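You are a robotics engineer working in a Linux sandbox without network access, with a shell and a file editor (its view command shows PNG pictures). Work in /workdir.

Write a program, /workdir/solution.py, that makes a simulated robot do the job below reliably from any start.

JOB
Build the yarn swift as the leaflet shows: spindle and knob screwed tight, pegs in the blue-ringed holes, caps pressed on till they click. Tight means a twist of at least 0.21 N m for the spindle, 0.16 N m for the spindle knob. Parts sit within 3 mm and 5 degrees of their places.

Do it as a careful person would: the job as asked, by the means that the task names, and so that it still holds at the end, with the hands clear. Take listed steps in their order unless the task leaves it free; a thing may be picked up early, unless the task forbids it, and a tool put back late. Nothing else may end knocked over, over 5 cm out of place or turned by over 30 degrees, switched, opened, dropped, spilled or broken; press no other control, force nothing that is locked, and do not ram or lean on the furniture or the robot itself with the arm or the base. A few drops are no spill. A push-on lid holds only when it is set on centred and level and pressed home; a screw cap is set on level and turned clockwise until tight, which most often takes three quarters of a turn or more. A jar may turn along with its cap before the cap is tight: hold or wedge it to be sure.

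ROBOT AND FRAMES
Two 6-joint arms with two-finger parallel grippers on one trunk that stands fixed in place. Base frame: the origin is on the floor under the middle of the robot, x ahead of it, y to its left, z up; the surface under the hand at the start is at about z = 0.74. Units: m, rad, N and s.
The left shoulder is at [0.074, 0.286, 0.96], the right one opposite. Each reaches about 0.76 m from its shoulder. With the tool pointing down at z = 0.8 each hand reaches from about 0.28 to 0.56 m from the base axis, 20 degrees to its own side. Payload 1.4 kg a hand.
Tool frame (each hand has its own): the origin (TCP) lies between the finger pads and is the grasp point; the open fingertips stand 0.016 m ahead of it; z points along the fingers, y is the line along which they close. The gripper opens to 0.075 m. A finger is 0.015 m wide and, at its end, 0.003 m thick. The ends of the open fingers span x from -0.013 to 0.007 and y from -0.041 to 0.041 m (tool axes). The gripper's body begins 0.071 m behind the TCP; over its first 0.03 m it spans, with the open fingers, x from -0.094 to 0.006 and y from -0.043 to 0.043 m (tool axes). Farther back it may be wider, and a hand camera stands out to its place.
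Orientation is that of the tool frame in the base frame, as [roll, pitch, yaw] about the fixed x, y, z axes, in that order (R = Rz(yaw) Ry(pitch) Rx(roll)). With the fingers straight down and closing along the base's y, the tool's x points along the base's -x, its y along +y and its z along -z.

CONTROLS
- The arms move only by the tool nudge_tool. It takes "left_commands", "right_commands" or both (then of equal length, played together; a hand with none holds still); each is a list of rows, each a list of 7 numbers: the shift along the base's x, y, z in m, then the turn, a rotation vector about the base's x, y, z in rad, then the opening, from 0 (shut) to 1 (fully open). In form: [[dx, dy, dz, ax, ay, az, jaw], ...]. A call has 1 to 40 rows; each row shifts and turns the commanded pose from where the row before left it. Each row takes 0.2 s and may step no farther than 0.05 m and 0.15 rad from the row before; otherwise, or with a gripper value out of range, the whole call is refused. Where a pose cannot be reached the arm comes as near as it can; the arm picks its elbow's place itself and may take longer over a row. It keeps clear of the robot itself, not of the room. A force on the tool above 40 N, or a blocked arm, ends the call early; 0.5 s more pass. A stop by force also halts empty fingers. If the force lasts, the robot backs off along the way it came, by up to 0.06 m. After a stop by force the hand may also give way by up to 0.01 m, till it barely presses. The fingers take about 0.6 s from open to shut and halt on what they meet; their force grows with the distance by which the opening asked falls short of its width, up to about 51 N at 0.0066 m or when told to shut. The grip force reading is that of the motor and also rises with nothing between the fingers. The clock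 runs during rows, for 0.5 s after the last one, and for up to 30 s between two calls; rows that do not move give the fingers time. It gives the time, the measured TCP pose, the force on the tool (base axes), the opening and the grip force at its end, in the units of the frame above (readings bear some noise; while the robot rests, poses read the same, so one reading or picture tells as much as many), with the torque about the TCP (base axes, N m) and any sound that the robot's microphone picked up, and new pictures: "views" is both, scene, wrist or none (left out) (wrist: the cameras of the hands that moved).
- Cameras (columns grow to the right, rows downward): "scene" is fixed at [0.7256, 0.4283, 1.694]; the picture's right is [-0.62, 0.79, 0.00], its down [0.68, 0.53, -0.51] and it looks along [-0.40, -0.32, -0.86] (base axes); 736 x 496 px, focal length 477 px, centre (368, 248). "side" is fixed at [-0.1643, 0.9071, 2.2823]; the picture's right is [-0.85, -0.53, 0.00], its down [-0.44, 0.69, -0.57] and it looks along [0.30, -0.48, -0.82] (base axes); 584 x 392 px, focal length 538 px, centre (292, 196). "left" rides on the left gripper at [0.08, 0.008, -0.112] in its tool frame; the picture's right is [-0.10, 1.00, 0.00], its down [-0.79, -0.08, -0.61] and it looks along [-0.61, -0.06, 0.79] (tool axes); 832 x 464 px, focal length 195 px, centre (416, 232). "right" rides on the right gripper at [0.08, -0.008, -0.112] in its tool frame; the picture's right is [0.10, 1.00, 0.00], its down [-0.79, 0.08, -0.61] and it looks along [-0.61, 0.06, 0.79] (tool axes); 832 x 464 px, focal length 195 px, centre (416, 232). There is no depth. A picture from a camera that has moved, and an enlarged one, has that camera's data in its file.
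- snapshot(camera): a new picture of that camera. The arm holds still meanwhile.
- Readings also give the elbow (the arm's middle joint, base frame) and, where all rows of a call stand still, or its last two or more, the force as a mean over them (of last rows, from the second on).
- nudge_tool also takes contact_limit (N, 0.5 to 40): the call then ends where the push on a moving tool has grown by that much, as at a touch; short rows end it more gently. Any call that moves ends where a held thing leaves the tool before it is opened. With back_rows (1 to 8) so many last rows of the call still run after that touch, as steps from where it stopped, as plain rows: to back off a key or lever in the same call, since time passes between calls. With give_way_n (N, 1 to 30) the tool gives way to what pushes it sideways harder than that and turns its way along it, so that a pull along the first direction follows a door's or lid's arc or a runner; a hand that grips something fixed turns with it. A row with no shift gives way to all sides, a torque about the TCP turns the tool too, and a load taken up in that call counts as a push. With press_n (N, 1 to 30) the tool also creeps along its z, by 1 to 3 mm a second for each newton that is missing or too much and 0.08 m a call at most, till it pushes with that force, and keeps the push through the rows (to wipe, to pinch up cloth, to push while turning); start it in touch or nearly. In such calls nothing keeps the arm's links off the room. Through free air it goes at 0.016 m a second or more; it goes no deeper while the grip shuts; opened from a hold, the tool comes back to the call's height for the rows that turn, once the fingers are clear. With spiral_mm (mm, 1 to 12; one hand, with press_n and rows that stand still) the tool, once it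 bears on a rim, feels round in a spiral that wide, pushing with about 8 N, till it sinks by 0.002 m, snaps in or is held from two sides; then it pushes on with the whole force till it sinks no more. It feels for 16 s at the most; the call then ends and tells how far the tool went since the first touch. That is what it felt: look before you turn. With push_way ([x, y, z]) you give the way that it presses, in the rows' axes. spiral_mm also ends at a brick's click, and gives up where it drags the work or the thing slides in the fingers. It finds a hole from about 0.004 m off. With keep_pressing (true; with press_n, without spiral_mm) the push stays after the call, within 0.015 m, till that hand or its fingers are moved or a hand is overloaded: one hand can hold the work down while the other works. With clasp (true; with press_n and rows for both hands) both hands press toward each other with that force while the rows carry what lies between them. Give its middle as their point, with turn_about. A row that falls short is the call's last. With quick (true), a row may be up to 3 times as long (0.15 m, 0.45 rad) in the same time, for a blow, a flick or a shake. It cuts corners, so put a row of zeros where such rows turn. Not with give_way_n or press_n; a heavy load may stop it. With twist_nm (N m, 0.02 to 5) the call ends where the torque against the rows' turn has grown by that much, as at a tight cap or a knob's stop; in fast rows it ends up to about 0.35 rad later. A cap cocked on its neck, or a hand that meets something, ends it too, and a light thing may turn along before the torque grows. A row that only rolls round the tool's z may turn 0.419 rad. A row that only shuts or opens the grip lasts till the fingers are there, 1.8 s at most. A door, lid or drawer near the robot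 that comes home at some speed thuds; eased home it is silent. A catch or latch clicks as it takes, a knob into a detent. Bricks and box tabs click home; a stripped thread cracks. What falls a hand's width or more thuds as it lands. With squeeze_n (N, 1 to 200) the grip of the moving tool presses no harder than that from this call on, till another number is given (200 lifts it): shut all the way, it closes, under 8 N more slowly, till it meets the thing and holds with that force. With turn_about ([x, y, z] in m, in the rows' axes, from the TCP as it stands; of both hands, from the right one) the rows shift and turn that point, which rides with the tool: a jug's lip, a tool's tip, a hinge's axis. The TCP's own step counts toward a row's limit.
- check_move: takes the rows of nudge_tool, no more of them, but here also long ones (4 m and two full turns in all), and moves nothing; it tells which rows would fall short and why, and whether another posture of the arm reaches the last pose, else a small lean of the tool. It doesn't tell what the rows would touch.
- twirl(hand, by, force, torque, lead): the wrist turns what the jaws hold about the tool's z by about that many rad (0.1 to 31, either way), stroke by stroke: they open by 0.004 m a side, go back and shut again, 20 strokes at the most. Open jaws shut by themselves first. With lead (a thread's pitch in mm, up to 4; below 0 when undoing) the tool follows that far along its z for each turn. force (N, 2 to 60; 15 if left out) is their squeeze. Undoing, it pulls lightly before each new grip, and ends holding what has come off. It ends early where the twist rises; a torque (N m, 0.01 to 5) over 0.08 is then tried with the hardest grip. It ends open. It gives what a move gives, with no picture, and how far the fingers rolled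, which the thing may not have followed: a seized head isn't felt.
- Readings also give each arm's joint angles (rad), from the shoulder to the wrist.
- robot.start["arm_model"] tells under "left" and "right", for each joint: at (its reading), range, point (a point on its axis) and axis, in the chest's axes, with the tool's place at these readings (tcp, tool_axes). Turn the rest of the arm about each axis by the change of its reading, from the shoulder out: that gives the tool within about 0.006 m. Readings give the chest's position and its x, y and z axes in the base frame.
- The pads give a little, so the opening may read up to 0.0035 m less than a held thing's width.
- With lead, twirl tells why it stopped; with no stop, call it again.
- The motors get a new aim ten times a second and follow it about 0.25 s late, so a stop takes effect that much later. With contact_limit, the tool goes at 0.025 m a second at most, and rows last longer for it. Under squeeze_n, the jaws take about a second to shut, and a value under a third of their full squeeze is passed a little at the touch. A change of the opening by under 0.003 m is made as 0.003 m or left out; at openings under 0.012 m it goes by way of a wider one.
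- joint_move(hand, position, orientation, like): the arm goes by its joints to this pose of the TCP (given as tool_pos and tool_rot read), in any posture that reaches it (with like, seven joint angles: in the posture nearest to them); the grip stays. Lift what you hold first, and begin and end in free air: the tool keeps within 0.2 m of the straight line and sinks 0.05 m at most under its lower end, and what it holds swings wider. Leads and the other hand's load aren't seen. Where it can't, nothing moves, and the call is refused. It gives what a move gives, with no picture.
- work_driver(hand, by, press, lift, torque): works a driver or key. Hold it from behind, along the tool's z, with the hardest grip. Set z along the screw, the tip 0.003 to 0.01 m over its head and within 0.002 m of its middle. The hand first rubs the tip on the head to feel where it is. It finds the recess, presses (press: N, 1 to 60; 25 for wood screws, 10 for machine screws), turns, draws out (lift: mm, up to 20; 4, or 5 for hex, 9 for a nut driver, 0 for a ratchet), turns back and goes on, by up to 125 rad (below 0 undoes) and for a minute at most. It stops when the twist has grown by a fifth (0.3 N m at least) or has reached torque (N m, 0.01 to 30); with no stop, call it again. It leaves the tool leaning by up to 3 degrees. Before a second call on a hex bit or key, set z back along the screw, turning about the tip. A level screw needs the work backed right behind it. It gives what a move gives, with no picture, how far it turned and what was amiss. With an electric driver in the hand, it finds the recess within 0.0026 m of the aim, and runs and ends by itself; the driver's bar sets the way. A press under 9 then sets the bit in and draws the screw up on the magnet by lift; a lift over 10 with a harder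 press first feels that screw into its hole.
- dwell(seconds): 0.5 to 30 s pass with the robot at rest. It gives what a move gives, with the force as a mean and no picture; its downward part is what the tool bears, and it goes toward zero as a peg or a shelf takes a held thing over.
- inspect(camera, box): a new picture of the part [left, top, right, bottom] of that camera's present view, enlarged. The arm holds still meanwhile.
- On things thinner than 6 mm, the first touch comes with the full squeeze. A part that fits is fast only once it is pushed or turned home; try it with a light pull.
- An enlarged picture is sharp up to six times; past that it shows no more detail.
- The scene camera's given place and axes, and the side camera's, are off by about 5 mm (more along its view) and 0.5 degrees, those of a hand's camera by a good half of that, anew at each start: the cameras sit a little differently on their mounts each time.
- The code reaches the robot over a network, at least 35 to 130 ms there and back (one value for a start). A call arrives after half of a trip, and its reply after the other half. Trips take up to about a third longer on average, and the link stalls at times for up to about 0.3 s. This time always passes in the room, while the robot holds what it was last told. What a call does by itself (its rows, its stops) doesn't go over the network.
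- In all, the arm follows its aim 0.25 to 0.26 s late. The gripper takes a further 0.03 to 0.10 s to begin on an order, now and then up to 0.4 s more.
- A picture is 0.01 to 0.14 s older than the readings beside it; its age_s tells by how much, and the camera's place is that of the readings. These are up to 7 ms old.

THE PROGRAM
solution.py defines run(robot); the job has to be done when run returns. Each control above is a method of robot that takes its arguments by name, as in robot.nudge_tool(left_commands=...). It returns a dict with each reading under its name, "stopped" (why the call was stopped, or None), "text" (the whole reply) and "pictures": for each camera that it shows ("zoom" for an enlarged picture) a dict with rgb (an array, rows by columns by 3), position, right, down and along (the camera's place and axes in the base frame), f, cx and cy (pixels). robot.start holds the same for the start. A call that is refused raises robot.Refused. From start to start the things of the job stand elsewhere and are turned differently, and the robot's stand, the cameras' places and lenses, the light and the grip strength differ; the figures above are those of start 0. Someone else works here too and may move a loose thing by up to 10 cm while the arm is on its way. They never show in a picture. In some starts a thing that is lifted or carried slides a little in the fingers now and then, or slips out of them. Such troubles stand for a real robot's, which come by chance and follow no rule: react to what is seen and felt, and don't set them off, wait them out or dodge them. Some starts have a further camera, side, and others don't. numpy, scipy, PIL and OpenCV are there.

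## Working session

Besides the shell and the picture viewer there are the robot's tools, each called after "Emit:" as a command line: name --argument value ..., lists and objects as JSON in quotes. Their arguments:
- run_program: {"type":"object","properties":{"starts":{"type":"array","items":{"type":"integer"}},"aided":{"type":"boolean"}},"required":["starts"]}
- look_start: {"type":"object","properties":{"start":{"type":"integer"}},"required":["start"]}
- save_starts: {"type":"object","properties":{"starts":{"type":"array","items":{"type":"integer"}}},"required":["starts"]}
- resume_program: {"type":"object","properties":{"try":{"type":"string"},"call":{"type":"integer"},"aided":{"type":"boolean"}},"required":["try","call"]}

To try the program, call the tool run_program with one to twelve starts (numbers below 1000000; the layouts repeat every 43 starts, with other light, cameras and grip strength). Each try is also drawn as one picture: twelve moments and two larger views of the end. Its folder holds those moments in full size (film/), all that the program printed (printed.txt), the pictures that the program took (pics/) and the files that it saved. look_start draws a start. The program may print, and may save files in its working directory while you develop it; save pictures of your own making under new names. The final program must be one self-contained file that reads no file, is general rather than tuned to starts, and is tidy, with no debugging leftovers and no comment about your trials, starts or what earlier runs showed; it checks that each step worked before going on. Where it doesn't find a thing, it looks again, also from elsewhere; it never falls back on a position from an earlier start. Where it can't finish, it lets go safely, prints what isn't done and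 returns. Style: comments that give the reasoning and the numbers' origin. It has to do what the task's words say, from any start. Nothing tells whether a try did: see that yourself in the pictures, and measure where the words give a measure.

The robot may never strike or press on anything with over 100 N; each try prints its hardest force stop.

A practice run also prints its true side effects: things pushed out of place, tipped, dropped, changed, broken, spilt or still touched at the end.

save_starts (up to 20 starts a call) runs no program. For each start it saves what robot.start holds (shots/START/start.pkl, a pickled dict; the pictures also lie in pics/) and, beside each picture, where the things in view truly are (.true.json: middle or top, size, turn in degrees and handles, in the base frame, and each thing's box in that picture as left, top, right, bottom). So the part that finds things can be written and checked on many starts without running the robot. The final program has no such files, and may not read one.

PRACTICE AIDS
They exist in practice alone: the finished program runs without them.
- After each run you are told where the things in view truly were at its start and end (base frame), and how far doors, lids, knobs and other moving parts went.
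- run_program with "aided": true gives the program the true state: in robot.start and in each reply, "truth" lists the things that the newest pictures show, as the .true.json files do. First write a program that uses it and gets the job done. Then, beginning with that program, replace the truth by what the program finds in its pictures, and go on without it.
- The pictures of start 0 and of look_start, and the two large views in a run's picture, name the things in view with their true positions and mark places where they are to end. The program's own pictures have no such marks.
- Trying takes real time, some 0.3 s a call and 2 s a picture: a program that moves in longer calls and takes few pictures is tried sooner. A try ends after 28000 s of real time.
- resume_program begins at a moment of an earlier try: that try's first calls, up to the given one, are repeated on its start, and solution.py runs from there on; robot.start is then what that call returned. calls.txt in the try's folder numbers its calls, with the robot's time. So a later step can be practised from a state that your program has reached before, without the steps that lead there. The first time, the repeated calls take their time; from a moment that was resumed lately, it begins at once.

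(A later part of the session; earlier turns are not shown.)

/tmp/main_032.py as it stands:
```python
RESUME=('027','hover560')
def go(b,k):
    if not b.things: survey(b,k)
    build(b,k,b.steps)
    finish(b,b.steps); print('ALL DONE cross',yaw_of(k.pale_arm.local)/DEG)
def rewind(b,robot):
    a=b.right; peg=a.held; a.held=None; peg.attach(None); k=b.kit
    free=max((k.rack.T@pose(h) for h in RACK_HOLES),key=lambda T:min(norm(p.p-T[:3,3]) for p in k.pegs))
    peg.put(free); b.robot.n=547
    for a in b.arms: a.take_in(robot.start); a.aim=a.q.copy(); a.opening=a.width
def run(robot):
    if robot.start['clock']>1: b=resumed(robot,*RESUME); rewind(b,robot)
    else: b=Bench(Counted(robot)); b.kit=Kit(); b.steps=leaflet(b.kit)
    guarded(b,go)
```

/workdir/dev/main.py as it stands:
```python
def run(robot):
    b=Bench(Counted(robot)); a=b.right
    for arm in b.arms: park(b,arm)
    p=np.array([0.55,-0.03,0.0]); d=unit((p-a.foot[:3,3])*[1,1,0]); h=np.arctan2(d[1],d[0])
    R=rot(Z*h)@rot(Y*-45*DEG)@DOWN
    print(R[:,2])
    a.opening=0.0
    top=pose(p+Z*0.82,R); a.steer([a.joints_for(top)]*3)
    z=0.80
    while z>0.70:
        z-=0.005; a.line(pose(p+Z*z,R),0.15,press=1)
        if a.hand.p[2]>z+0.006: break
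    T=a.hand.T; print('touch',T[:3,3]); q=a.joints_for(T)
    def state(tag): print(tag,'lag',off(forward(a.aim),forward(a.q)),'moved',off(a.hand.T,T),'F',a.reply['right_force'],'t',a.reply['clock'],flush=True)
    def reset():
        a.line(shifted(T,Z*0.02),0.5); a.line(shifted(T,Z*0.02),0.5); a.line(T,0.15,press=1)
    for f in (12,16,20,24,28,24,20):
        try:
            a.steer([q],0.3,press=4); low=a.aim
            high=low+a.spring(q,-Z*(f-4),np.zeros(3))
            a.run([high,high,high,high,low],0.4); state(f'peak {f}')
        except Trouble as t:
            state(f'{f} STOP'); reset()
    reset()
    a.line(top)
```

Emit:
run_program --starts '[0]'

```text
start 0: the program ran to its end; ended at 69 s after 35 calls; force stops 0; side effects: none; picture: runs/034_start0/film.png
truly, at the start (base frame, m): pale swift foot middle [0.365, -0.01, 0.759], turned -90.0 degrees; dark swift foot middle [0.37, 0.325, 0.768], turned 0.0 degrees; nylon bush middle [0.212, -0.336, 0.754], turned 84.0 degrees; pale swift arm middle [0.37, 0.397, 0.766], turned 0.0 degrees; dark swift arm middle [0.37, 0.253, 0.766], turned 0.0 degrees; skein peg middle [0.44, -0.27, 0.808], turned -90.0 degrees; skein peg middle [0.44, -0.32, 0.808], turned -90.0 degrees; skein peg middle [0.44, -0.37, 0.808], turned -90.0 degrees; skein peg middle [0.44, -0.42, 0.808], turned -90.0 degrees; spindle middle [0.298, -0.422, 0.759], turned -65.0 degrees; spindle knob middle [0.208, -0.41, 0.759], turned -136.0 degrees; peg cap middle [0.37, -0.275, 0.758], turned -90.0 degrees; peg cap middle [0.397, -0.34, 0.758], turned 114.0 degrees; peg cap middle [0.505, -0.353, 0.75], turned -41.0 degrees; peg cap middle [0.338, -0.326, 0.758], turned -131.0 degrees; peg rack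 middle [0.33, -0.345, 0.752], turned -90.0 degrees
truly, at the end (base frame, m): pale swift foot middle [0.365, -0.01, 0.759], turned -90.0 degrees; dark swift foot middle [0.37, 0.325, 0.768], turned 0.0 degrees; nylon bush middle [0.212, -0.336, 0.754], turned 84.0 degrees; pale swift arm middle [0.37, 0.397, 0.766], turned 0.0 degrees; dark swift arm middle [0.37, 0.253, 0.766], turned 0.0 degrees; skein peg middle [0.44, -0.27, 0.808], turned -90.0 degrees; skein peg middle [0.44, -0.32, 0.808], turned -90.0 degrees; skein peg middle [0.44, -0.37, 0.808], turned -90.0 degrees; skein peg middle [0.44, -0.42, 0.808], turned -90.0 degrees; spindle middle [0.298, -0.422, 0.759], turned -65.0 degrees; spindle knob middle [0.208, -0.41, 0.759], turned -136.0 degrees; peg cap middle [0.37, -0.275, 0.758], turned -90.0 degrees; peg cap middle [0.397, -0.34, 0.758], turned 114.0 degrees; peg cap middle [0.505, -0.353, 0.75], turned -41.0 degrees; peg cap middle [0.338, -0.326, 0.758], turned -131.0 degrees; yarn swift leaflet middle [0.711, -0.074, 0.873], turned -99.0 degrees
[ 0.62  0.34 -0.71]
touch [ 0.55 -0.03  0.75]
peak 12 lag (-20.8 -10.8 -30.6 | -2.8 4.9 -0.1) moved (0.2 -1.0 -0.3 | -0.0 0.2 -0.3) F [-5.4, -2.2, 8.0] t 26.2
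peak 16 lag (-22.4 -10.3 -28.5 | -2.8 5.5 0.3) moved (-1.0 0.1 -0.3 | -0.0 -0.4 0.3) F [-2.3, -1.3, 5.5] t 30.9
peak 20 lag (-22.0 -11.3 -31.6 | -2.7 5.3 0.0) moved (-0.3 -1.2 -0.2 | 0.0 0.5 -0.2) F [-3.0, -1.7, 8.7] t 36.5
peak 24 lag (-24.3 -11.7 -33.8 | -3.0 5.9 0.3) moved (-0.3 -1.2 -0.1 | -0.5 -0.5 -0.1) F [-3.4, -2.0, 5.8] t 42.8
   ! nudge_tool 24 stopped in row 16 (right hand): the arm was blocked (hand on something outside); the commanded pose is now the measured one stopped in row 16 (right hand): the arm was blocked (hand on something outside); the commanded pose is now the measured one
28 STOP lag (0.0 0.0 0.0 | 0.0 0.0 0.0) moved (2.2 0.1 1.3 | 0.8 -1.0 -0.3) F [-3.9, -2.5, 2.6] t 47.3
AMISS (-12.1 -5.7 -17.1 | -2.0 3.5 0.3)
AMISS (-3.9 -3.2 -3.5 | -0.8 1.3 -0.2)
peak 24 lag (-17.3 -8.2 -30.8 | -1.8 4.1 0.3) moved (-3.3 -3.5 -0.1 | -1.3 0.8 -0.2) F [-4.6, -1.8, 9.3] t 57.6
peak 20 lag (-20.5 -10.1 -33.7 | -2.3 5.0 0.1) moved (-3.6 -3.8 -0.2 | -0.4 0.9 -0.2) F [-2.1, -0.5, 8.5] t 63.1
```

```bash
cd /workdir; cut -c1-260 runs/034_start0/printed.txt | head -60
```

```text
[ 0.62  0.34 -0.71]
touch [ 0.55 -0.03  0.75]
peak 12 lag (-20.8 -10.8 -30.6 | -2.8 4.9 -0.1) moved (0.2 -1.0 -0.3 | -0.0 0.2 -0.3) F [-5.4, -2.2, 8.0] t 26.2
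peak 16 lag (-22.4 -10.3 -28.5 | -2.8 5.5 0.3) moved (-1.0 0.1 -0.3 | -0.0 -0.4 0.3) F [-2.3, -1.3, 5.5] t 30.9
peak 20 lag (-22.0 -11.3 -31.6 | -2.7 5.3 0.0) moved (-0.3 -1.2 -0.2 | 0.0 0.5 -0.2) F [-3.0, -1.7, 8.7] t 36.5
peak 24 lag (-24.3 -11.7 -33.8 | -3.0 5.9 0.3) moved (-0.3 -1.2 -0.1 | -0.5 -0.5 -0.1) F [-3.4, -2.0, 5.8] t 42.8
   ! nudge_tool 24 stopped in row 16 (right hand): the arm was blocked (hand on something outside); the commanded pose is now the measured one stopped in row 16 (right hand): the arm was blocked (hand on something outside); the commanded pose is now the measur
28 STOP lag (0.0 0.0 0.0 | 0.0 0.0 0.0) moved (2.2 0.1 1.3 | 0.8 -1.0 -0.3) F [-3.9, -2.5, 2.6] t 47.3
AMISS (-12.1 -5.7 -17.1 | -2.0 3.5 0.3)
AMISS (-3.9 -3.2 -3.5 | -0.8 1.3 -0.2)
peak 24 lag (-17.3 -8.2 -30.8 | -1.8 4.1 0.3) moved (-3.3 -3.5 -0.1 | -1.3 0.8 -0.2) F [-4.6, -1.8, 9.3] t 57.6
peak 20 lag (-20.5 -10.1 -33.7 | -2.3 5.0 0.1) moved (-3.6 -3.8 -0.2 | -0.4 0.9 -0.2) F [-2.1, -0.5, 8.5] t 63.1
```

```bash
cd /workdir; cp /tmp/main_032.py dev/main.py; cat /tmp/v.py /tmp/z.py; sed -n 183,200p runs/032_start19/printed.txt | cut -c1-330; python3 /tmp/v.py runs/032_start19 0.75 131,132,133,134
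```

```text
import sys,glob,numpy as np
from PIL import Image
ims=[np.array(Image.open(glob.glob(f'{sys.argv[1]}/s{int(n):03d}_*.jpg')[0])) for n in sys.argv[3].split(',')]
W=max(i.shape[1] for i in ims)
im=np.vstack([np.pad(i,((0,0),(0,W-i.shape[1]),(0,0))) for i in ims]); k=float(sys.argv[2]); Image.fromarray(im).resize((int(im.shape[1]*k),int(im.shape[0]*k)),Image.LANCZOS).save('/tmp/m.png')
import sys; sys.path.insert(0,'/workdir/dev')
from util import *
# usage: z.py scale cols run:n,n,n[w] ...
ims=[]
for a in sys.argv[3:]:
    d,ns=a.split(':'); d=d.replace('_','_start')
    for n in ns.split(','):
        im=np.array(Image.open(glob.glob(f'/workdir/runs/{d}/s{int(n.rstrip("w")):03d}_*.jpg')[0])); im=im[:,:832] if n.endswith('w') else im[:,-832:]
        im=im.copy(); cv2.putText(im,f'{d[-2:]}:{n}',(5,30),0,1,(255,255,0),2); ims.append(im)
montage(ims,int(sys.argv[2]),scale=float(sys.argv[1]))
Starting the step anew: the right arm met something: stopped in row 4 (right hand): the arm was blocked; the commanded pose is now the measured one
== step11_1 call 776 t 1204 cpu 257
AMISS (-8.4 -2.2 -8.5 | -0.7 2.4 0.1)
[123] cap 0.81/179 in hand (-0.6 0.1 0.2 | -0.1 -0.0 -0.0) set down (-2.5 1.6 -0.7 | 0.5 0.8 -0.1)
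plan cap 6.2 stops 0 [('r', 14, 45, 2.3), ('r', 14, 45, 0.9)]
examine cap 0.96 (2.1 -1.2 -0.1 | -0.0 0.0 -0.0) tilt 0
[124] examine cap 0.96 (0.6 -0.4 -0.1 | 0.0 -0.0 -0.0) tilt 0
[125] at grip (0.6 -0.2 1.1 | -0.2 -0.3 -0.0) width 28.8
[126] cap 0.77/52 in hand (-0.5 -0.2 1.0 | -0.1 -0.0 -0.1) plan cap 0.9 stops 0 [('r', 0, 45, 0.9)]
== hover798 call 798 t 1236 cpu 262
cap 0.95/182 <l 0.72 (-2.0 -0.2 0.8)> [127] in hand (-0.8 0.3 -1.5 | 0.4 0.0 0.2) miss (-1.6 -1.9 7.5 | 0.1 0.5 -0.0)
cap 0.90/195 <l 0.74 (-0.9 0.0 0.4)> [128] in hand (-0.8 -0.0 -0.2 | -0.7 -0.1 -0.2) miss (-0.8 -2.2 -0.9 | -0.4 -0.3 0.0)
cap 0.90/195 <l 0.75 (-0.5 0.2 0.3)> [129] in hand (-0.7 -0.2 -0.2 | 0.6 0.0 -0.1) miss (-2.2 -0.8 -3.1 | -0.0 0.7 -0.0)
cap 0.92/196 <l 0.67 (-0.6 -0.3 0.5)> [130] in hand (-0.8 0.1 0.1 | -0.3 0.0 0.1) miss (1.3 -0.7 -0.4 | 0.0 -0.1 0.0)
9:(-2.4 -1.2 4.6) 6:(-2.6 -0.8 3.1) 3:(-0.9 -0.1 1.6) 2:(-2.5 -0.2 -0.6) cap 0.92/195 <l 0.62 (-1.1 -0.0 0.4)> [131] in hand (-0.7 -0.3 -0.5 | 0.3 0.0 -0.1) LEFT [-0.14  0.16 -0.87]
press 8 (5.1 2.2 4.3 | 0.7 -1.3 -0.1) press 12 (5.6 2.4 1.3 | 0.5 -1.1 -0.0)    ! nudge_tool 825 None heard: snap
press 15 (2.2 1.9 0.3 | 0.6 -0.6 0.1) [132] pale arm 0.16/62 peg 0.25/60 cap 0.23/224 [133] peg 0.26/70 cap 0.09/228 <l 0.39 [134] LOST cap
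== step12_0 call 831 t 1269 cpu 277
```

View /tmp/m.png

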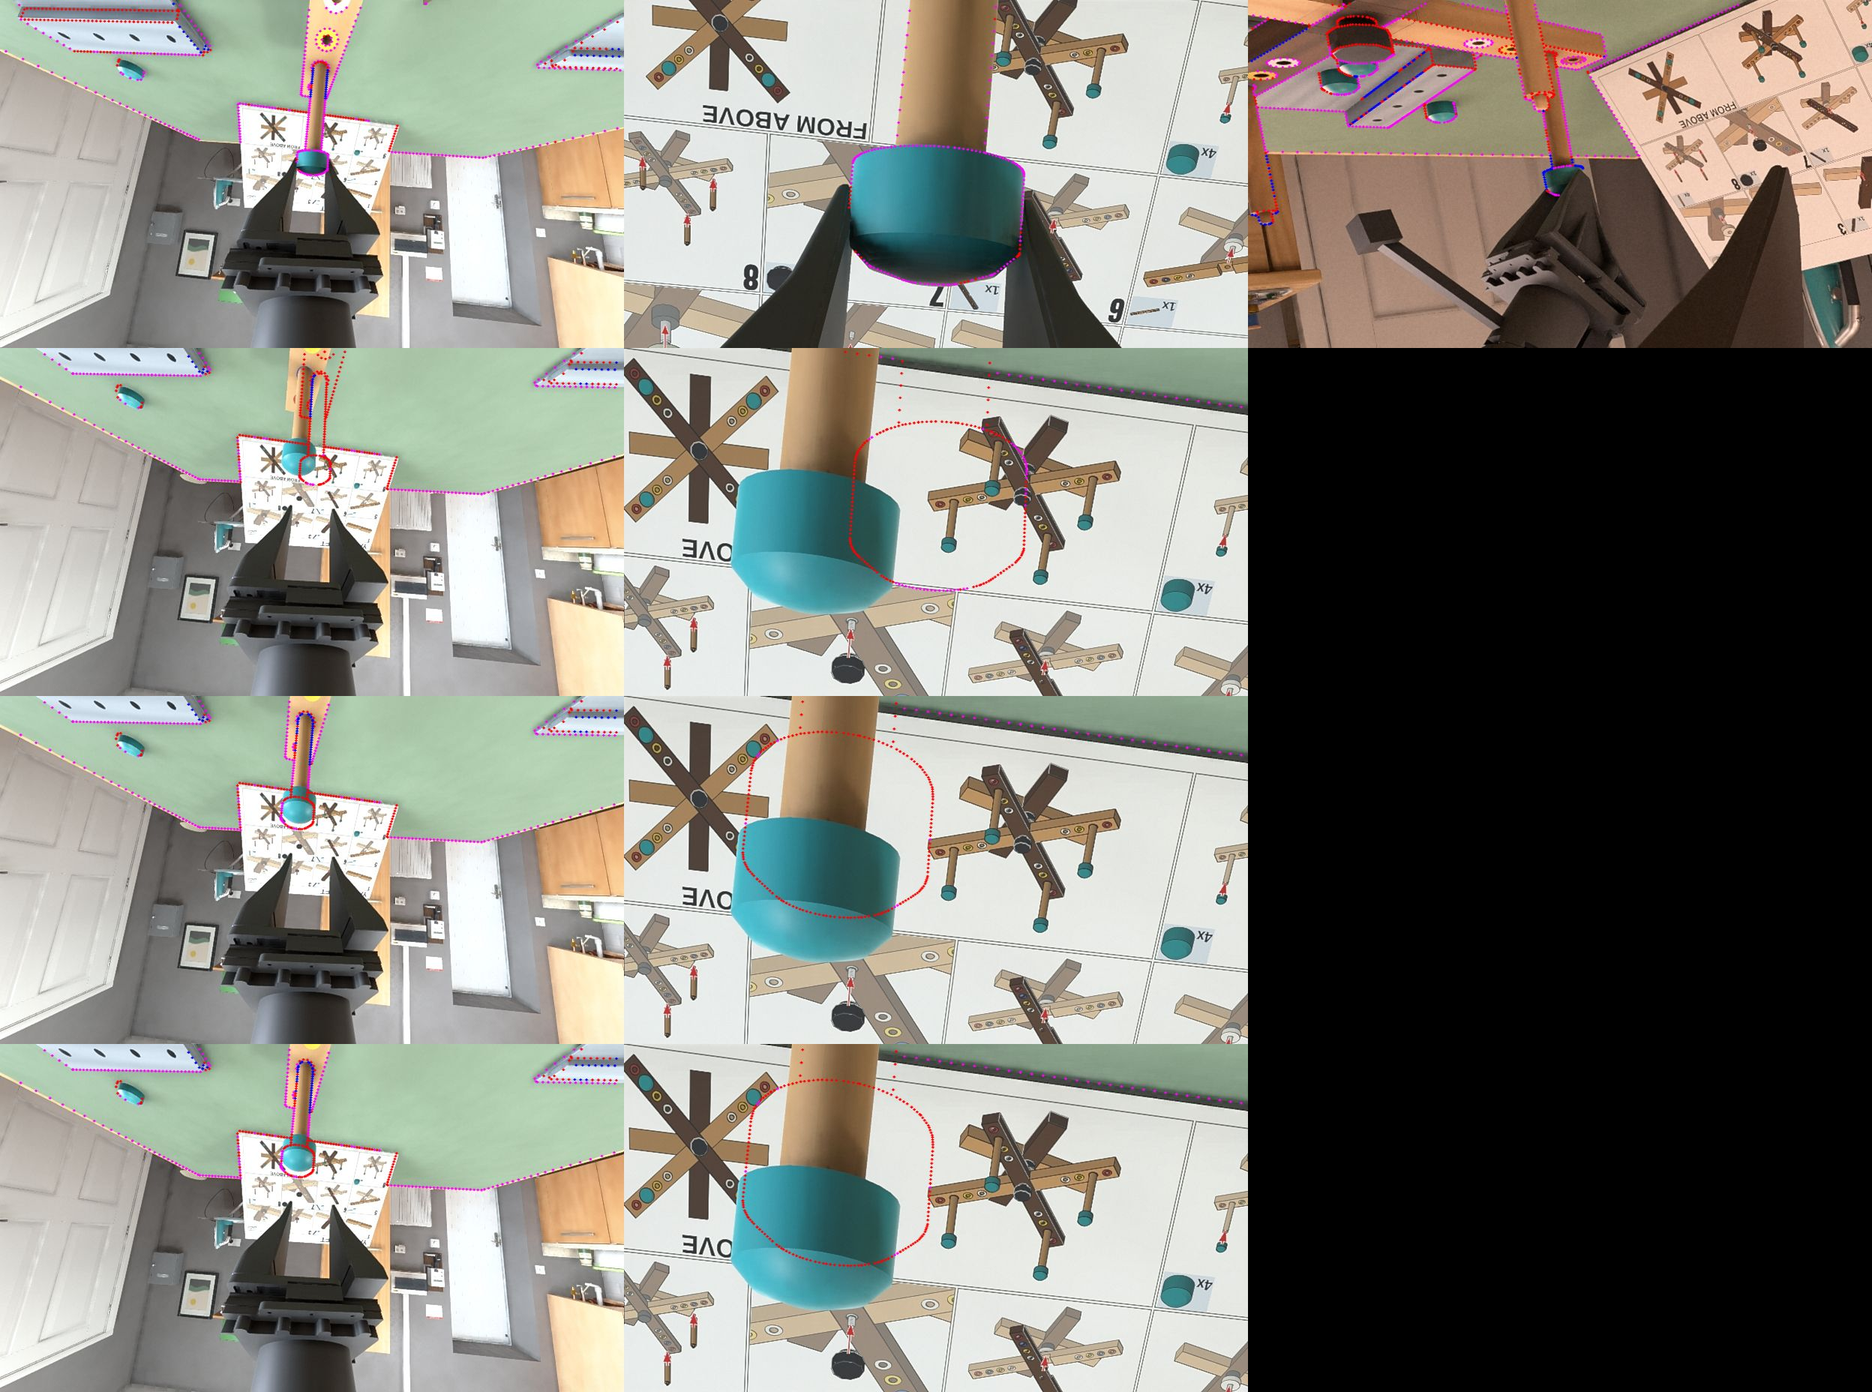

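```bash
cd /workdir; grep -n "knob\|step6" runs/032_start13/printed.txt | cut -c1-300 | head -40; python3 /tmp/v.py runs/032_start13 0.7 75,76,80,88
```

```text
3:cap 0.89 cap 0.94 cap 0.85 cap 0.89 bush 0.94 spindle 0.85 knob 0.96
137:== step6_0 call 444 t 673 cpu 172
138:plan knob 4.3 stops 0 [('r', 19, 15, 0.6), ('r', 19, 15, 0.7)]
139:examine knob 0.88 (-0.9 -0.2 0.2 | -0.1 0.3 2.0) tilt 0
140:[73] examine knob 0.92 (-0.3 -0.0 -0.3 | -0.1 0.1 1.6) tilt 0
142:[75] knob 0.99/146 in hand (0.5 -0.1 -0.1 | 2.5 0.3 -0.2) plan knob 0.7 stops 0 [('r', 0, 13, 0.7)]
144:[76] knob 0.64/146 knob 0.80/141 <l 0.81 (-0.2 0.9 -0.6)> [77] in hand (-0.4 8.5 8.9 | -28.1 -1.4 -5.5) miss (7.7 -6.6 3.3 | -18.5 -21.2 -0.0)
145:== step6_1 call 461 t 697 cpu 180
146:[78] knob 0.81/199 in hand (0.6 0.4 -0.9 | -0.9 0.2 4.5) plan knob 1.0 stops 0 [('r', 0, 41, 1.0)]
148:knob 0.82/197 <l 0.80 (-0.5 0.7 1.2)> [79] in hand (0.5 -1.5 -3.4 | 3.5 0.2 -4.3) miss (-0.2 1.3 14.6 | 1.9 1.5 0.0)
149:[80] knob 0.63/131 knob 0.88/155 <l 0.79 (-0.0 0.0 0.4)> [81] in hand (1.8 -9.6 -2.3 | 43.7 0.7 8.7) miss (-2.9 5.7 2.0 | 35.6 26.4 0.3)
150:== step6_2 call 472 t 710 cpu 188
151:[82] knob 0.75/157 in hand (1.0 -0.0 -0.0 | 0.2 -0.6 0.8) plan knob 0.3 stops 0 [('r', 0, 6, 0.3)]
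153:[83] knob 0.67/147 knob 0.74/154 <l 0.81 (-1.3 -1.3 1.7)> [84] in hand (1.0 -0.1 -0.5 | 3.1 5.4 -5.2) miss (0.1 -2.4 14.1 | -2.2 2.7 -0.0)
154:knob 0.78/152 <l 0.80 (0.2 -0.0 -0.3)> [85] in hand (0.9 0.2 0.7 | -0.1 -1.6 1.5) miss (1.4 -0.1 -0.8 | -0.2 0.3 -0.0)
155:13:(-1.4 -1.0 11.1) 10:(-0.6 -0.0 10.1) 7:(-0.9 -0.5 5.5) 6:(-0.7 -0.5 5.4) knob 0.76/152 <l 0.80 (0.4 0.6 -1.7)> [86] in hand (1.1 -0.7 2.4 | 0.9 -0.5 0.6) LEFT [ 0.8   0.02 -2.92]
156:[87] pale foot 0.54/131 knob 0.03/223 [88] pale foot 0.54/131 knob 0.02/223 <l 0.73 [89] LOST knob
157:== step6_3 call 499 t 745 cpu 209
158:seek knob
159:knob 0.69
160:== step6_4 call 503 t 757 cpu 214
161:plan knob 3.9 stops 0 [('l', 17, 15, 0.5), ('l', 17, 15, 0.4)]
162:examine knob 0.72 (8.4 1.6 6.1 | 34.6 8.3 -116.3) tilt 30
163:[90] plan knob 4.0 stops 0 [('r', 19, 15, 0.3), ('r', 19, 15, 0.7)]
164:examine knob 0.79 (-0.2 5.4 0.3 | 0.8 -2.2 7.2) tilt 32
165:[91] examine knob 0.77 (0.8 3.2 0.1 | 7.9 4.4 -7.0) tilt 35
167:[93] knob 0.48/174 [94] knob 0.62/181 in hand (1.5 18.5 -2.7 | -72.7 -4.5 -2.6) plan knob 7.4 stops 20 [('r', 0, 14, 1.5), ('r', 21, 45, 1.1), ('r', 21, 45, 1.8)]
168:[95] knob 0.52/153 [96] knob 0.62/149 in hand (1.8 -20.7 -1.1 | 82.8 7.0 16.5) set down (-2.3 0.8 -2.1 | 0.3 0.4 -0.3)
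169:plan knob 4.3 stops 20 [('r', 17, 15, 0.8), ('r', 17, 15, 0.4)]
170:examine knob 0.93 (5.4 0.6 -0.7 | -0.0 0.1 -4.1) tilt 0
171:[97] examine knob 0.93 (-0.0 0.1 0.3 | 0.0 -0.0 -4.1) tilt 0
173:[99] knob 0.97/156 in hand (0.6 -0.6 0.0 | -0.1 -3.7 2.9) plan knob 0.4 stops 20 [('r', 0, 15, 0.4)]
175:[100] knob 0.65/141 [101] knob 0.64/141 <l 0.82 (-0.7 -1.1 0.7)> [102] in hand (0.7 0.0 -0.7 | 0.4 -1.2 1.2) miss (-1.6 -0.7 13.3 | -0.3 0.2 -0.0)
176:[103] knob 0.69/148 [104] knob 0.66/148 <l 0.82 (-0.5 -0.3 0.4)> [105] in hand (0.5 0.1 0.1 | -0.4 1.4 -0.9) miss (-1.0 -0.1 -1.8 | 0.0 -0.1 -0.0)
177:13:(-0.7 -1.1 11.7) 10:(0.1 -0.3 10.7) 7:(-0.1 -0.2 7.6) 6:(0.1 -0.3 7.5) [106] knob 0.68/148 [107] knob 0.64/150 <l 0.80 (-0.1 -0.3 0.1)> [108] in hand (0.5 0.0 0.2 | -0.1 0.5 -0.2) LEFT [-0.19  0.14  0.97]
181:knob 0.63/240 <l 0.80 [110] stroke 3 h 5.5 hand (3.3 -1.6 0.2) yaw 89 twist 0.06
184:knob 0.57/230 <l 0.76 [111] stroke 6 h 3.9 hand (1.9 -2.3 0.0) yaw 89 twist 0.05
187:knob 0.61/231 <l 0.77 [112] stroke 9 h 2.4 hand (3.0 -0.8 0.5) yaw 89 twist 0.04
190:[113] knob 0.55/243 [114] knob 0.55/242 <l 0.79 [115] stroke 12 h 0.8 hand (3.3 -2.3 0.7) yaw 89 7 7 7 3 6 9 6 10 8 twist 0.08
193:knob 0.58/233 <l 0.72 [116] TIGHT h -0.5 to go -0.8
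```

View /tmp/m.png

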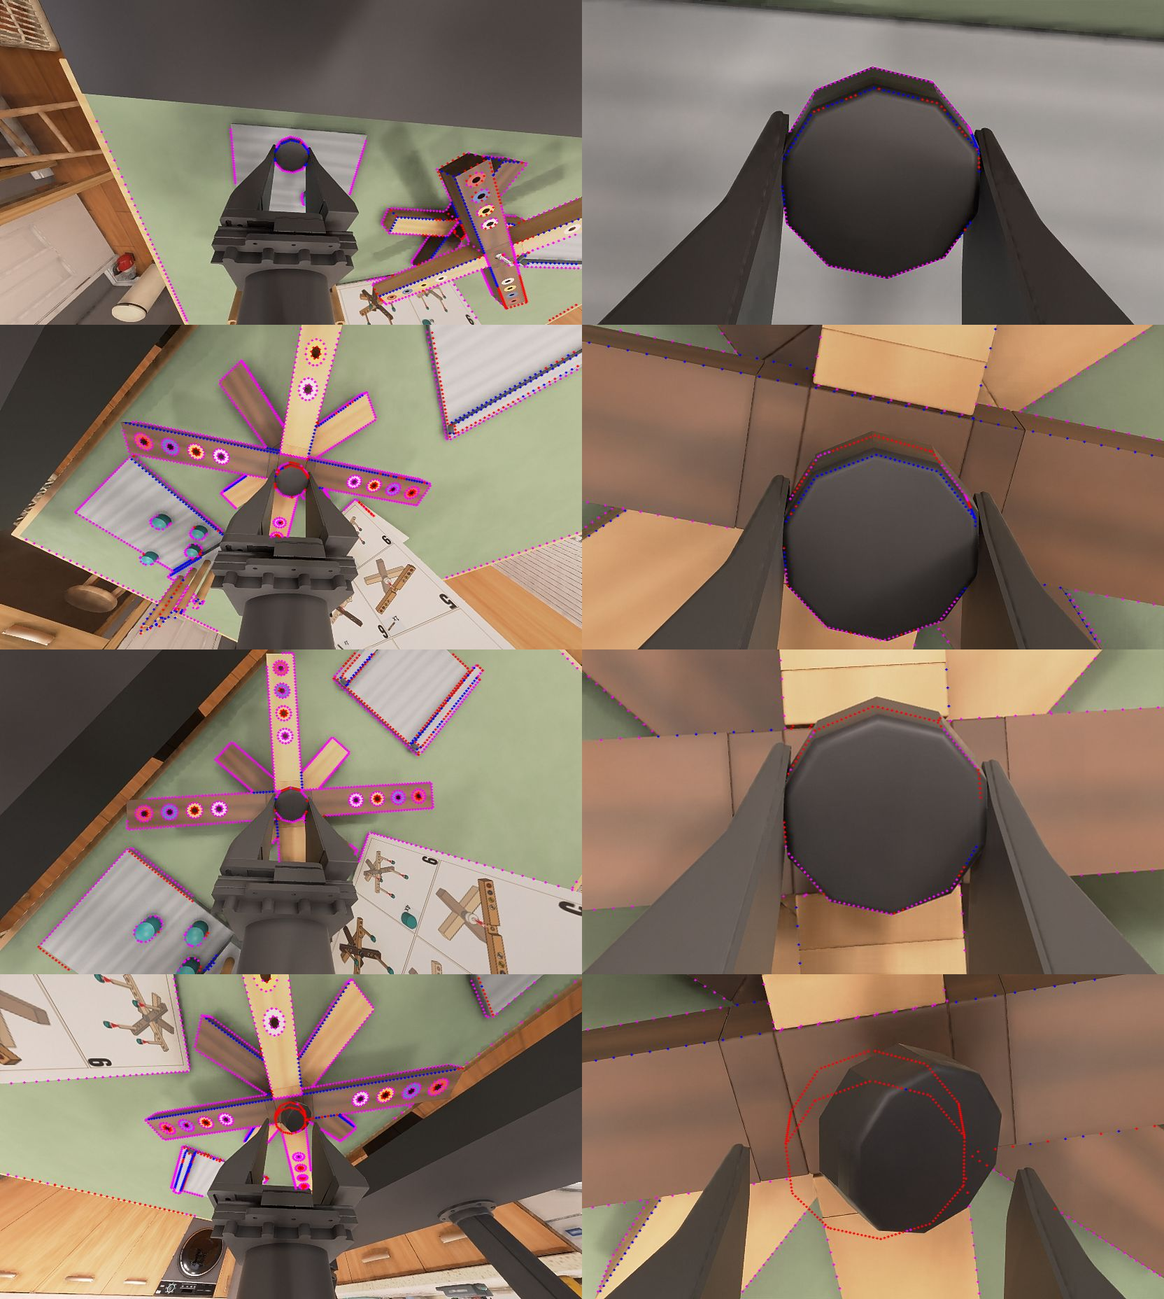

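```bash
cd /workdir; python3 - <<'E'
import re,glob
for f in sorted(glob.glob('runs/03[0-2]_start*/printed.txt')+glob.glob('runs/02[6-9]_start*/printed.txt')):
    for i,l in enumerate(open(f)):
        for m in re.finditer(r'in hand \(([^)]*)\)',l):
            v=[float(x) for x in m.group(1).replace('|','').split()]
            if max(map(abs,v[:3]))>7 or max(map(abs,v[3:5]))>9:
                seg=l[max(0,m.start()-150):m.end()]
                print(f[5:-12],i,re.sub(r'<[^>]*>','',seg)[-150:].strip())
E
```

```text
026_start6 12 [4] pale foot 0.49/240 [5] pale foot 0.57/256 in hand (-2.4 -16.2 -11.9 | 0.5 0.1 0.2)
026_start6 13 [6] pale foot 0.54/247 [7] pale foot 0.70/239 in hand (-2.2 -14.9 -11.8 | 0.0 -0.1 0.0)
026_start7 34 [20] spindle 0.35/43 [21] spindle 0.56/97 in hand (-0.4 3.3 5.8 | -16.7 -1.3 -0.8)
026_start7 119 [92] knob 0.65/156 [93] knob 0.63/174 in hand (-0.9 9.8 1.3 | -41.5 -3.1 -2.5)
026_start7 138 [107] knob 0.66/149 [108] knob 0.69/172 in hand (-0.7 5.4 3.7 | -29.3 -2.2 -1.8)
026_start7 148 [114] knob 0.61/132 [115] knob 0.63/161 in hand (-0.5 6.2 2.5 | -31.3 -2.3 -1.9)
026_start7 150 [116] knob 0.65/173 [117] knob 0.70/173 in hand (-0.3 4.1 1.1 | -12.2 -1.0 -0.8)
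026_start7 174 [129] knob 0.66/156 [130] knob 0.69/180 in hand (-0.7 9.6 1.3 | -40.7 -3.0 -2.4)
026_start7 196 [143] knob 0.61/149 [144] knob 0.70/170 in hand (-0.6 9.8 1.3 | -40.9 -3.0 -2.5)
026_start7 209 [152] knob 0.57/141 pale foot 0.66/72 [153] knob 0.62/145 pale foot 0.65/72 in hand (-0.3 14.1 2.3 | -60.9 -4.5 -3.6)
026_start7 226 [160] knob 0.70/164 [161] knob 0.84/177 in hand (-0.2 5.3 3.4 | -28.4 -2.0 -1.7)
026_start7 237 [169] knob 0.59/144 [170] knob 0.66/131 in hand (-0.0 5.8 0.0 | -27.7 -2.1 -1.7)
027_start7 318 [204] peg 0.64/70 peg 0.53/19 [205] peg 0.75/84 peg 0.53/19 in hand (0.4 -11.8 18.5 | -10.2 0.6 0.4)
031_start6 41 peg 0.52/27 peg 0.58/48 [30] peg 0.65/68 pale arm 0.63/281 dark arm 0.50/223 peg 0.52/27 peg 0.59/49  [31] in hand (-2.7 11.0 34.5 | -25.7 -1.8 -1.4)
031_start6 45 [33] peg 0.74/68 dark arm 0.67/228 peg 0.00/32 peg 0.71/68 dark arm 0.68/229  [34] in hand (2.2 -13.3 -6.8 | 9.4 1.2 0.9)
032_start12 216 [120] cap 0.69/52 [121] cap 0.78/59 in hand (0.2 -0.4 -3.3 | 30.9 2.3 2.1)
032_start13 143 [76] knob 0.64/146 knob 0.80/141  [77] in hand (-0.4 8.5 8.9 | -28.1 -1.4 -5.5)
032_start13 148 [80] knob 0.63/131 knob 0.88/155  [81] in hand (1.8 -9.6 -2.3 | 43.7 0.7 8.7)
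032_start13 166 [93] knob 0.48/174 [94] knob 0.62/181 in hand (1.5 18.5 -2.7 | -72.7 -4.5 -2.6)
032_start13 167 [95] knob 0.52/153 [96] knob 0.62/149 in hand (1.8 -20.7 -1.1 | 82.8 7.0 16.5)
032_start13 238 .2 -0.9 11.4) 9:(-1.1 -0.2 8.6) 1:(-1.0 -0.4 -0.9) 0:(-0.4 -0.8 -1.0) [146] peg 0.66/100 peg 0.78/120  [147] in hand (0.1 -13.1 20.1 | -9.1 -0.8 -0.5)
032_start13 240 [149] peg 0.51/126 peg 0.82/97  [150] in hand (0.7 17.9 -15.8 | 1.4 0.2 0.1)
032_start13 243 1.0 -0.1 12.4) 9:(0.1 -0.7 9.6) 1:(-0.5 -0.4 -2.2) 0:(-0.1 -0.2 -1.2) [153] peg 0.68/102 peg 0.76/120  [154] in hand (0.4 -12.1 18.1 | -7.7 -0.5 -0.3)
032_start13 244 [155] peg 0.69/122 peg 0.83/121  [156] in hand (1.3 -12.3 15.2 | -2.0 0.2 0.3)
032_start13 245 [157] peg 0.56/162 peg 0.77/158  [158] in hand (1.0 20.4 -16.0 | -7.8 0.1 0.1)
032_start17 193 [151] cap 0.58/36 cap 0.94/16  [152] in hand (-0.6 -0.6 8.9 | -3.8 -0.3 -0.1)
032_start17 213 [168] cap 0.00/89 [169] cap 0.12/34 in hand (-0.4 7.7 -0.8 | -2.4 -0.2 -0.3)
032_start19 158 12:(-2.1 -0.0 10.5) 9:(-2.1 0.1 7.6) 1:(-5.0 0.1 -2.8) 0:(-4.5 0.0 -3.2) [107] peg 0.67/138 peg 0.80/112  [108] in hand (0.6 -20.1 8.3 | -0.1 0.1 0.4)
032_start3 253 [135] cap 0.48/21 [136] cap 1.00/2 in hand (0.2 -0.2 8.1 | 12.3 1.0 2.2)
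032_start3 257 [137] cap 0.13/145 [138] cap 0.58/158 in hand (0.8 12.1 -16.8 | 87.1 6.9 5.3)
032_start3 278 [144] cap 0.67/18 pale arm 0.43/75 [145] cap 0.75/69 pale arm 0.52/103 <s 0.39 [146] in hand (-0.2 7.1 -9.8 | 42.5 3.4 2.6)
032_start3 282 [149] cap 0.14/184 [150] cap 0.74/202 in hand (0.7 -8.3 4.1 | -24.9 -1.8 -1.9)
032_start7 223 [141] cap 0.50/16 [142] cap 0.35/62  [143] in hand (0.9 3.0 -6.5 | 58.4 4.4 3.4)
032_start7 226 [146] cap 0.25/168 [147] cap 0.79/126 in hand (0.1 -1.1 12.1 | -60.0 -4.6 -3.3)
032_start7 233 [151] cap 0.58/12 cap 0.70/57  [152] in hand (0.4 6.3 -11.1 | 50.8 3.7 3.0)
032_start7 236 [155] cap 0.47/191 [156] cap 0.94/196 in hand (0.6 -5.5 6.3 | -20.1 -1.2 -1.7)
```

```bash
cd /workdir; sed -n 236,247p runs/032_start13/printed.txt | cut -c1-300; python3 /tmp/v.py runs/032_start13 0.7 145,146,147,149; cp /tmp/m.png /tmp/m1.png; sed -n 206,238p runs/032_start7/printed.txt | cut -c1-250;  python3 /tmp/v.py runs/032_start7 0.7 140,141,143,146
```

```text
== hover832 call 832 t 1272 cpu 299
peg 0.76/107 <s 0.88 (0.7 1.7 -2.5)> [144] in hand (0.8 -1.1 3.0 | 0.2 0.2 0.2) miss (1.6 -0.0 11.0 | -0.3 0.2 0.0)
peg 0.74/108 <s 0.89 (0.3 0.8 -1.4)> [145] in hand (1.0 -0.1 -0.5 | 1.4 0.2 0.1) miss (0.4 -1.6 0.1 | -1.5 0.8 0.0)
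15:(-0.5 0.1 15.0) 12:(-0.2 -0.9 11.4) 9:(-1.1 -0.2 8.6) 1:(-1.0 -0.4 -0.9) 0:(-0.4 -0.8 -1.0) [146] peg 0.66/100 peg 0.78/120 <s 0.89 (-0.3 -0.5 -0.8)> [147] in hand (0.1 -13.1 20.1 | -9.1 -0.8 -0.5) LEFT [  7.12   1.58 -23.08]
peg 0.72/110 <s 0.91 (-1.3 -1.9 -1.0)> [148] in hand (1.3 -4.5 -3.2 | 5.6 0.4 0.3) miss (-0.3 0.9 -22.1 | 2.8 -1.9 -0.0)
[149] peg 0.51/126 peg 0.82/97 <s 0.90 (-0.5 -0.9 1.4)> [150] in hand (0.7 17.9 -15.8 | 1.4 0.2 0.1) miss (0.9 -1.7 23.2 | -1.1 0.7 0.0)
peg 0.76/112 <s 0.89 (0.3 0.9 -1.6)> [151] in hand (0.9 0.0 -0.2 | 0.9 0.2 0.1) miss (0.2 -2.0 -0.8 | -1.2 0.7 0.0)
peg 0.80/109 <s 0.89 (0.5 1.0 -1.6)> [152] in hand (0.8 -0.0 -0.1 | -0.0 0.1 -0.1) miss (-0.5 0.5 1.3 | 0.3 -0.0 -0.0)
15:(-0.4 -1.2 15.3) 12:(-1.0 -0.1 12.4) 9:(0.1 -0.7 9.6) 1:(-0.5 -0.4 -2.2) 0:(-0.1 -0.2 -1.2) [153] peg 0.68/102 peg 0.76/120 <s 0.89 (-0.7 -0.9 0.0)> [154] in hand (0.4 -12.1 18.1 | -7.7 -0.5 -0.3) LEFT [  6.39   1.49 -21.47]
[155] peg 0.69/122 peg 0.83/121 <s 0.91 (-1.5 -2.1 -0.1)> [156] in hand (1.3 -12.3 15.2 | -2.0 0.2 0.3) miss (5.3 10.4 -38.2 | 8.6 -5.1 -0.0)
[157] peg 0.56/162 peg 0.77/158 <s 0.89 (-0.6 -1.1 1.4)> [158] in hand (1.0 20.4 -16.0 | -7.8 0.1 0.1) miss (3.2 3.1 25.7 | 6.6 -3.5 -0.0)
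[159] peg 0.62/178 [160] peg 0.63/171 <s 0.89 (-1.4 -2.5 1.3)> [161] in hand (1.4 -2.2 -3.2 | 5.4 1.0 0.8) miss (-0.7 -0.9 2.2 | -4.3 2.6 0.0)
== step11_2 call 831 t 1328 cpu 254
AMISS (-6.6 -4.8 -9.8 | -2.0 2.5 0.8)
[125] cap 0.96/172 in hand (0.3 -0.7 2.2 | 1.5 0.1 0.0) set down (-1.6 -1.2 -2.5 | 0.1 -0.0 -0.1)
seek cap
cap 0.44
cap 0.71
== step11_3 call 857 t 1388 cpu 272
plan cap 5.7 stops 0 [('r', 12, 30, 1.4), ('r', 12, 62, 1.3)]
examine cap 0.71 (-0.4 0.2 0.3 | 0.1 -0.1 1.8) tilt 90
[126] examine cap 0.71 (-0.2 -0.1 0.1 | 0.3 -0.0 0.1) tilt 90
[127] at grip (0.4 -0.5 -0.1 | -0.0 -0.1 -0.0) width 28.5
[128] cap 0.92/169 in hand (0.4 -0.1 2.0 | 0.1 -0.0 0.2) plan cap 1.3 stops 0 [('r', 0, 62, 1.3)]
== hover870 call 870 t 1418 cpu 275
[129] cap 0.47/15 [130] cap 0.55/11 <s 0.75 (-4.6 -2.6 0.2)> [131] in hand (0.3 0.4 -3.9 | 0.0 -0.1 0.8) miss (-9.2 -6.1 0.8 | 1.8 -0.4 -0.0)
[132] cap 0.43/21 [133] cap 0.35/17 <l 0.84 (-1.2 -1.5 0.0)> [134] in hand (0.1 -0.1 0.9 | -0.1 -0.1 0.7) miss (-1.1 -0.9 -2.2 | -0.2 -0.2 0.0)
9:(-0.4 -1.8 7.3) 6:(-0.7 -1.2 6.2) 3:(-0.3 -1.1 2.9) 2:(-1.3 -1.7 0.1) cap 0.77/31 <l 0.62 (-1.4 -0.9 -0.0)> [135] in hand (0.4 -0.1 0.0 | -0.0 -0.0 0.2) LEFT [-1.05 -1.89  5.99]
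[136] cap 0.63/19 [137] cap 0.53/15 <s 0.88 (-2.2 -1.4 -0.2)> [138] in hand (0.7 0.1 -0.4 | 0.2 -0.1 0.7) miss (-0.0 0.5 -1.2 | -0.3 0.5 0.0)
9:(-1.2 -1.0 7.5) 6:(0.0 -0.5 5.9) 3:(0.2 -0.0 2.0) 2:(-1.2 -1.0 0.3) [139] cap 0.62/32 cap 0.73/26 <l 0.77 (-2.9 -1.6 -0.2)> [140] in hand (0.2 -0.0 0.7 | -0.3 -0.1 0.4) LEFT [-2.58 -0.98  6.03]
[141] cap 0.50/16 [142] cap 0.35/62 <s 0.86 (2.1 1.7 0.8)> [143] in hand (0.9 3.0 -6.5 | 58.4 4.4 3.4) miss (-6.6 -3.1 3.2 | -29.3 51.4 0.0)
== step11_4 call 901 t 1450 cpu 293
[144] cap 0.38/42 [145] cap 0.23/48 in hand (-0.0 -2.0 0.2 | -0.1 -0.1 0.0) plan cap 15.0 stops 50 [('r', 0, 29, 0.8), ('r', 27, 0, 2.4), ('r', np.int64(27), 10, 1.7), ('r', 23, 30, 1.0), ('r', 23, 60, 3.1)]
[146] cap 0.25/168 [147] cap 0.79/126 in hand (0.1 -1.1 12.1 | -60.0 -4.6 -3.3) set down (-1.8 0.2 -1.7 | 0.1 0.4 0.1)
plan cap 6.5 stops 50 [('r', 14, 45, 2.3), ('r', 14, 45, 1.2)]
examine cap 0.96 (-3.8 5.7 -0.6 | 0.0 0.0 -0.1) tilt 0
[148] examine cap 0.84 (2.6 -0.7 -0.5 | -0.0 -0.0 -0.1) tilt 0
[149] at grip (-0.7 -0.5 0.1 | -0.1 -0.3 -0.1) width 28.5
[150] cap 0.78/114 in hand (0.5 -0.2 0.1 | 0.9 0.1 0.2) plan cap 1.2 stops 50 [('r', 0, 46, 1.2)]
== hover924 call 924 t 1493 cpu 303
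[151] cap 0.58/12 cap 0.70/57 <l 0.88 (-0.3 -1.1 0.2)> [152] in hand (0.4 6.3 -11.1 | 50.8 3.7 3.0) miss (-4.6 -10.4 16.1 | -49.0 16.7 0.3)
== step11_5 call 927 t 1493 cpu 307
[153] cap 0.66/56 [154] cap 0.69/54 in hand (0.2 -0.6 0.8 | -2.6 -0.2 -0.1) plan cap 6.5 stops 20 [('r', 0, 5, 1.1), ('r', 12, 30, 1.1), ('r', 12, 60, 1.3)]
[155] cap 0.47/191 [156] cap 0.94/196 in hand (0.6 -5.5 6.3 | -20.1 -1.2 -1.7) set down (-1.7 1.8 -0.2 | 0.5 0.5 -0.1)
plan cap 4.9 stops 20 [('r', 12, 10, 0.6), ('r', 12, 60, 1.3)]
```

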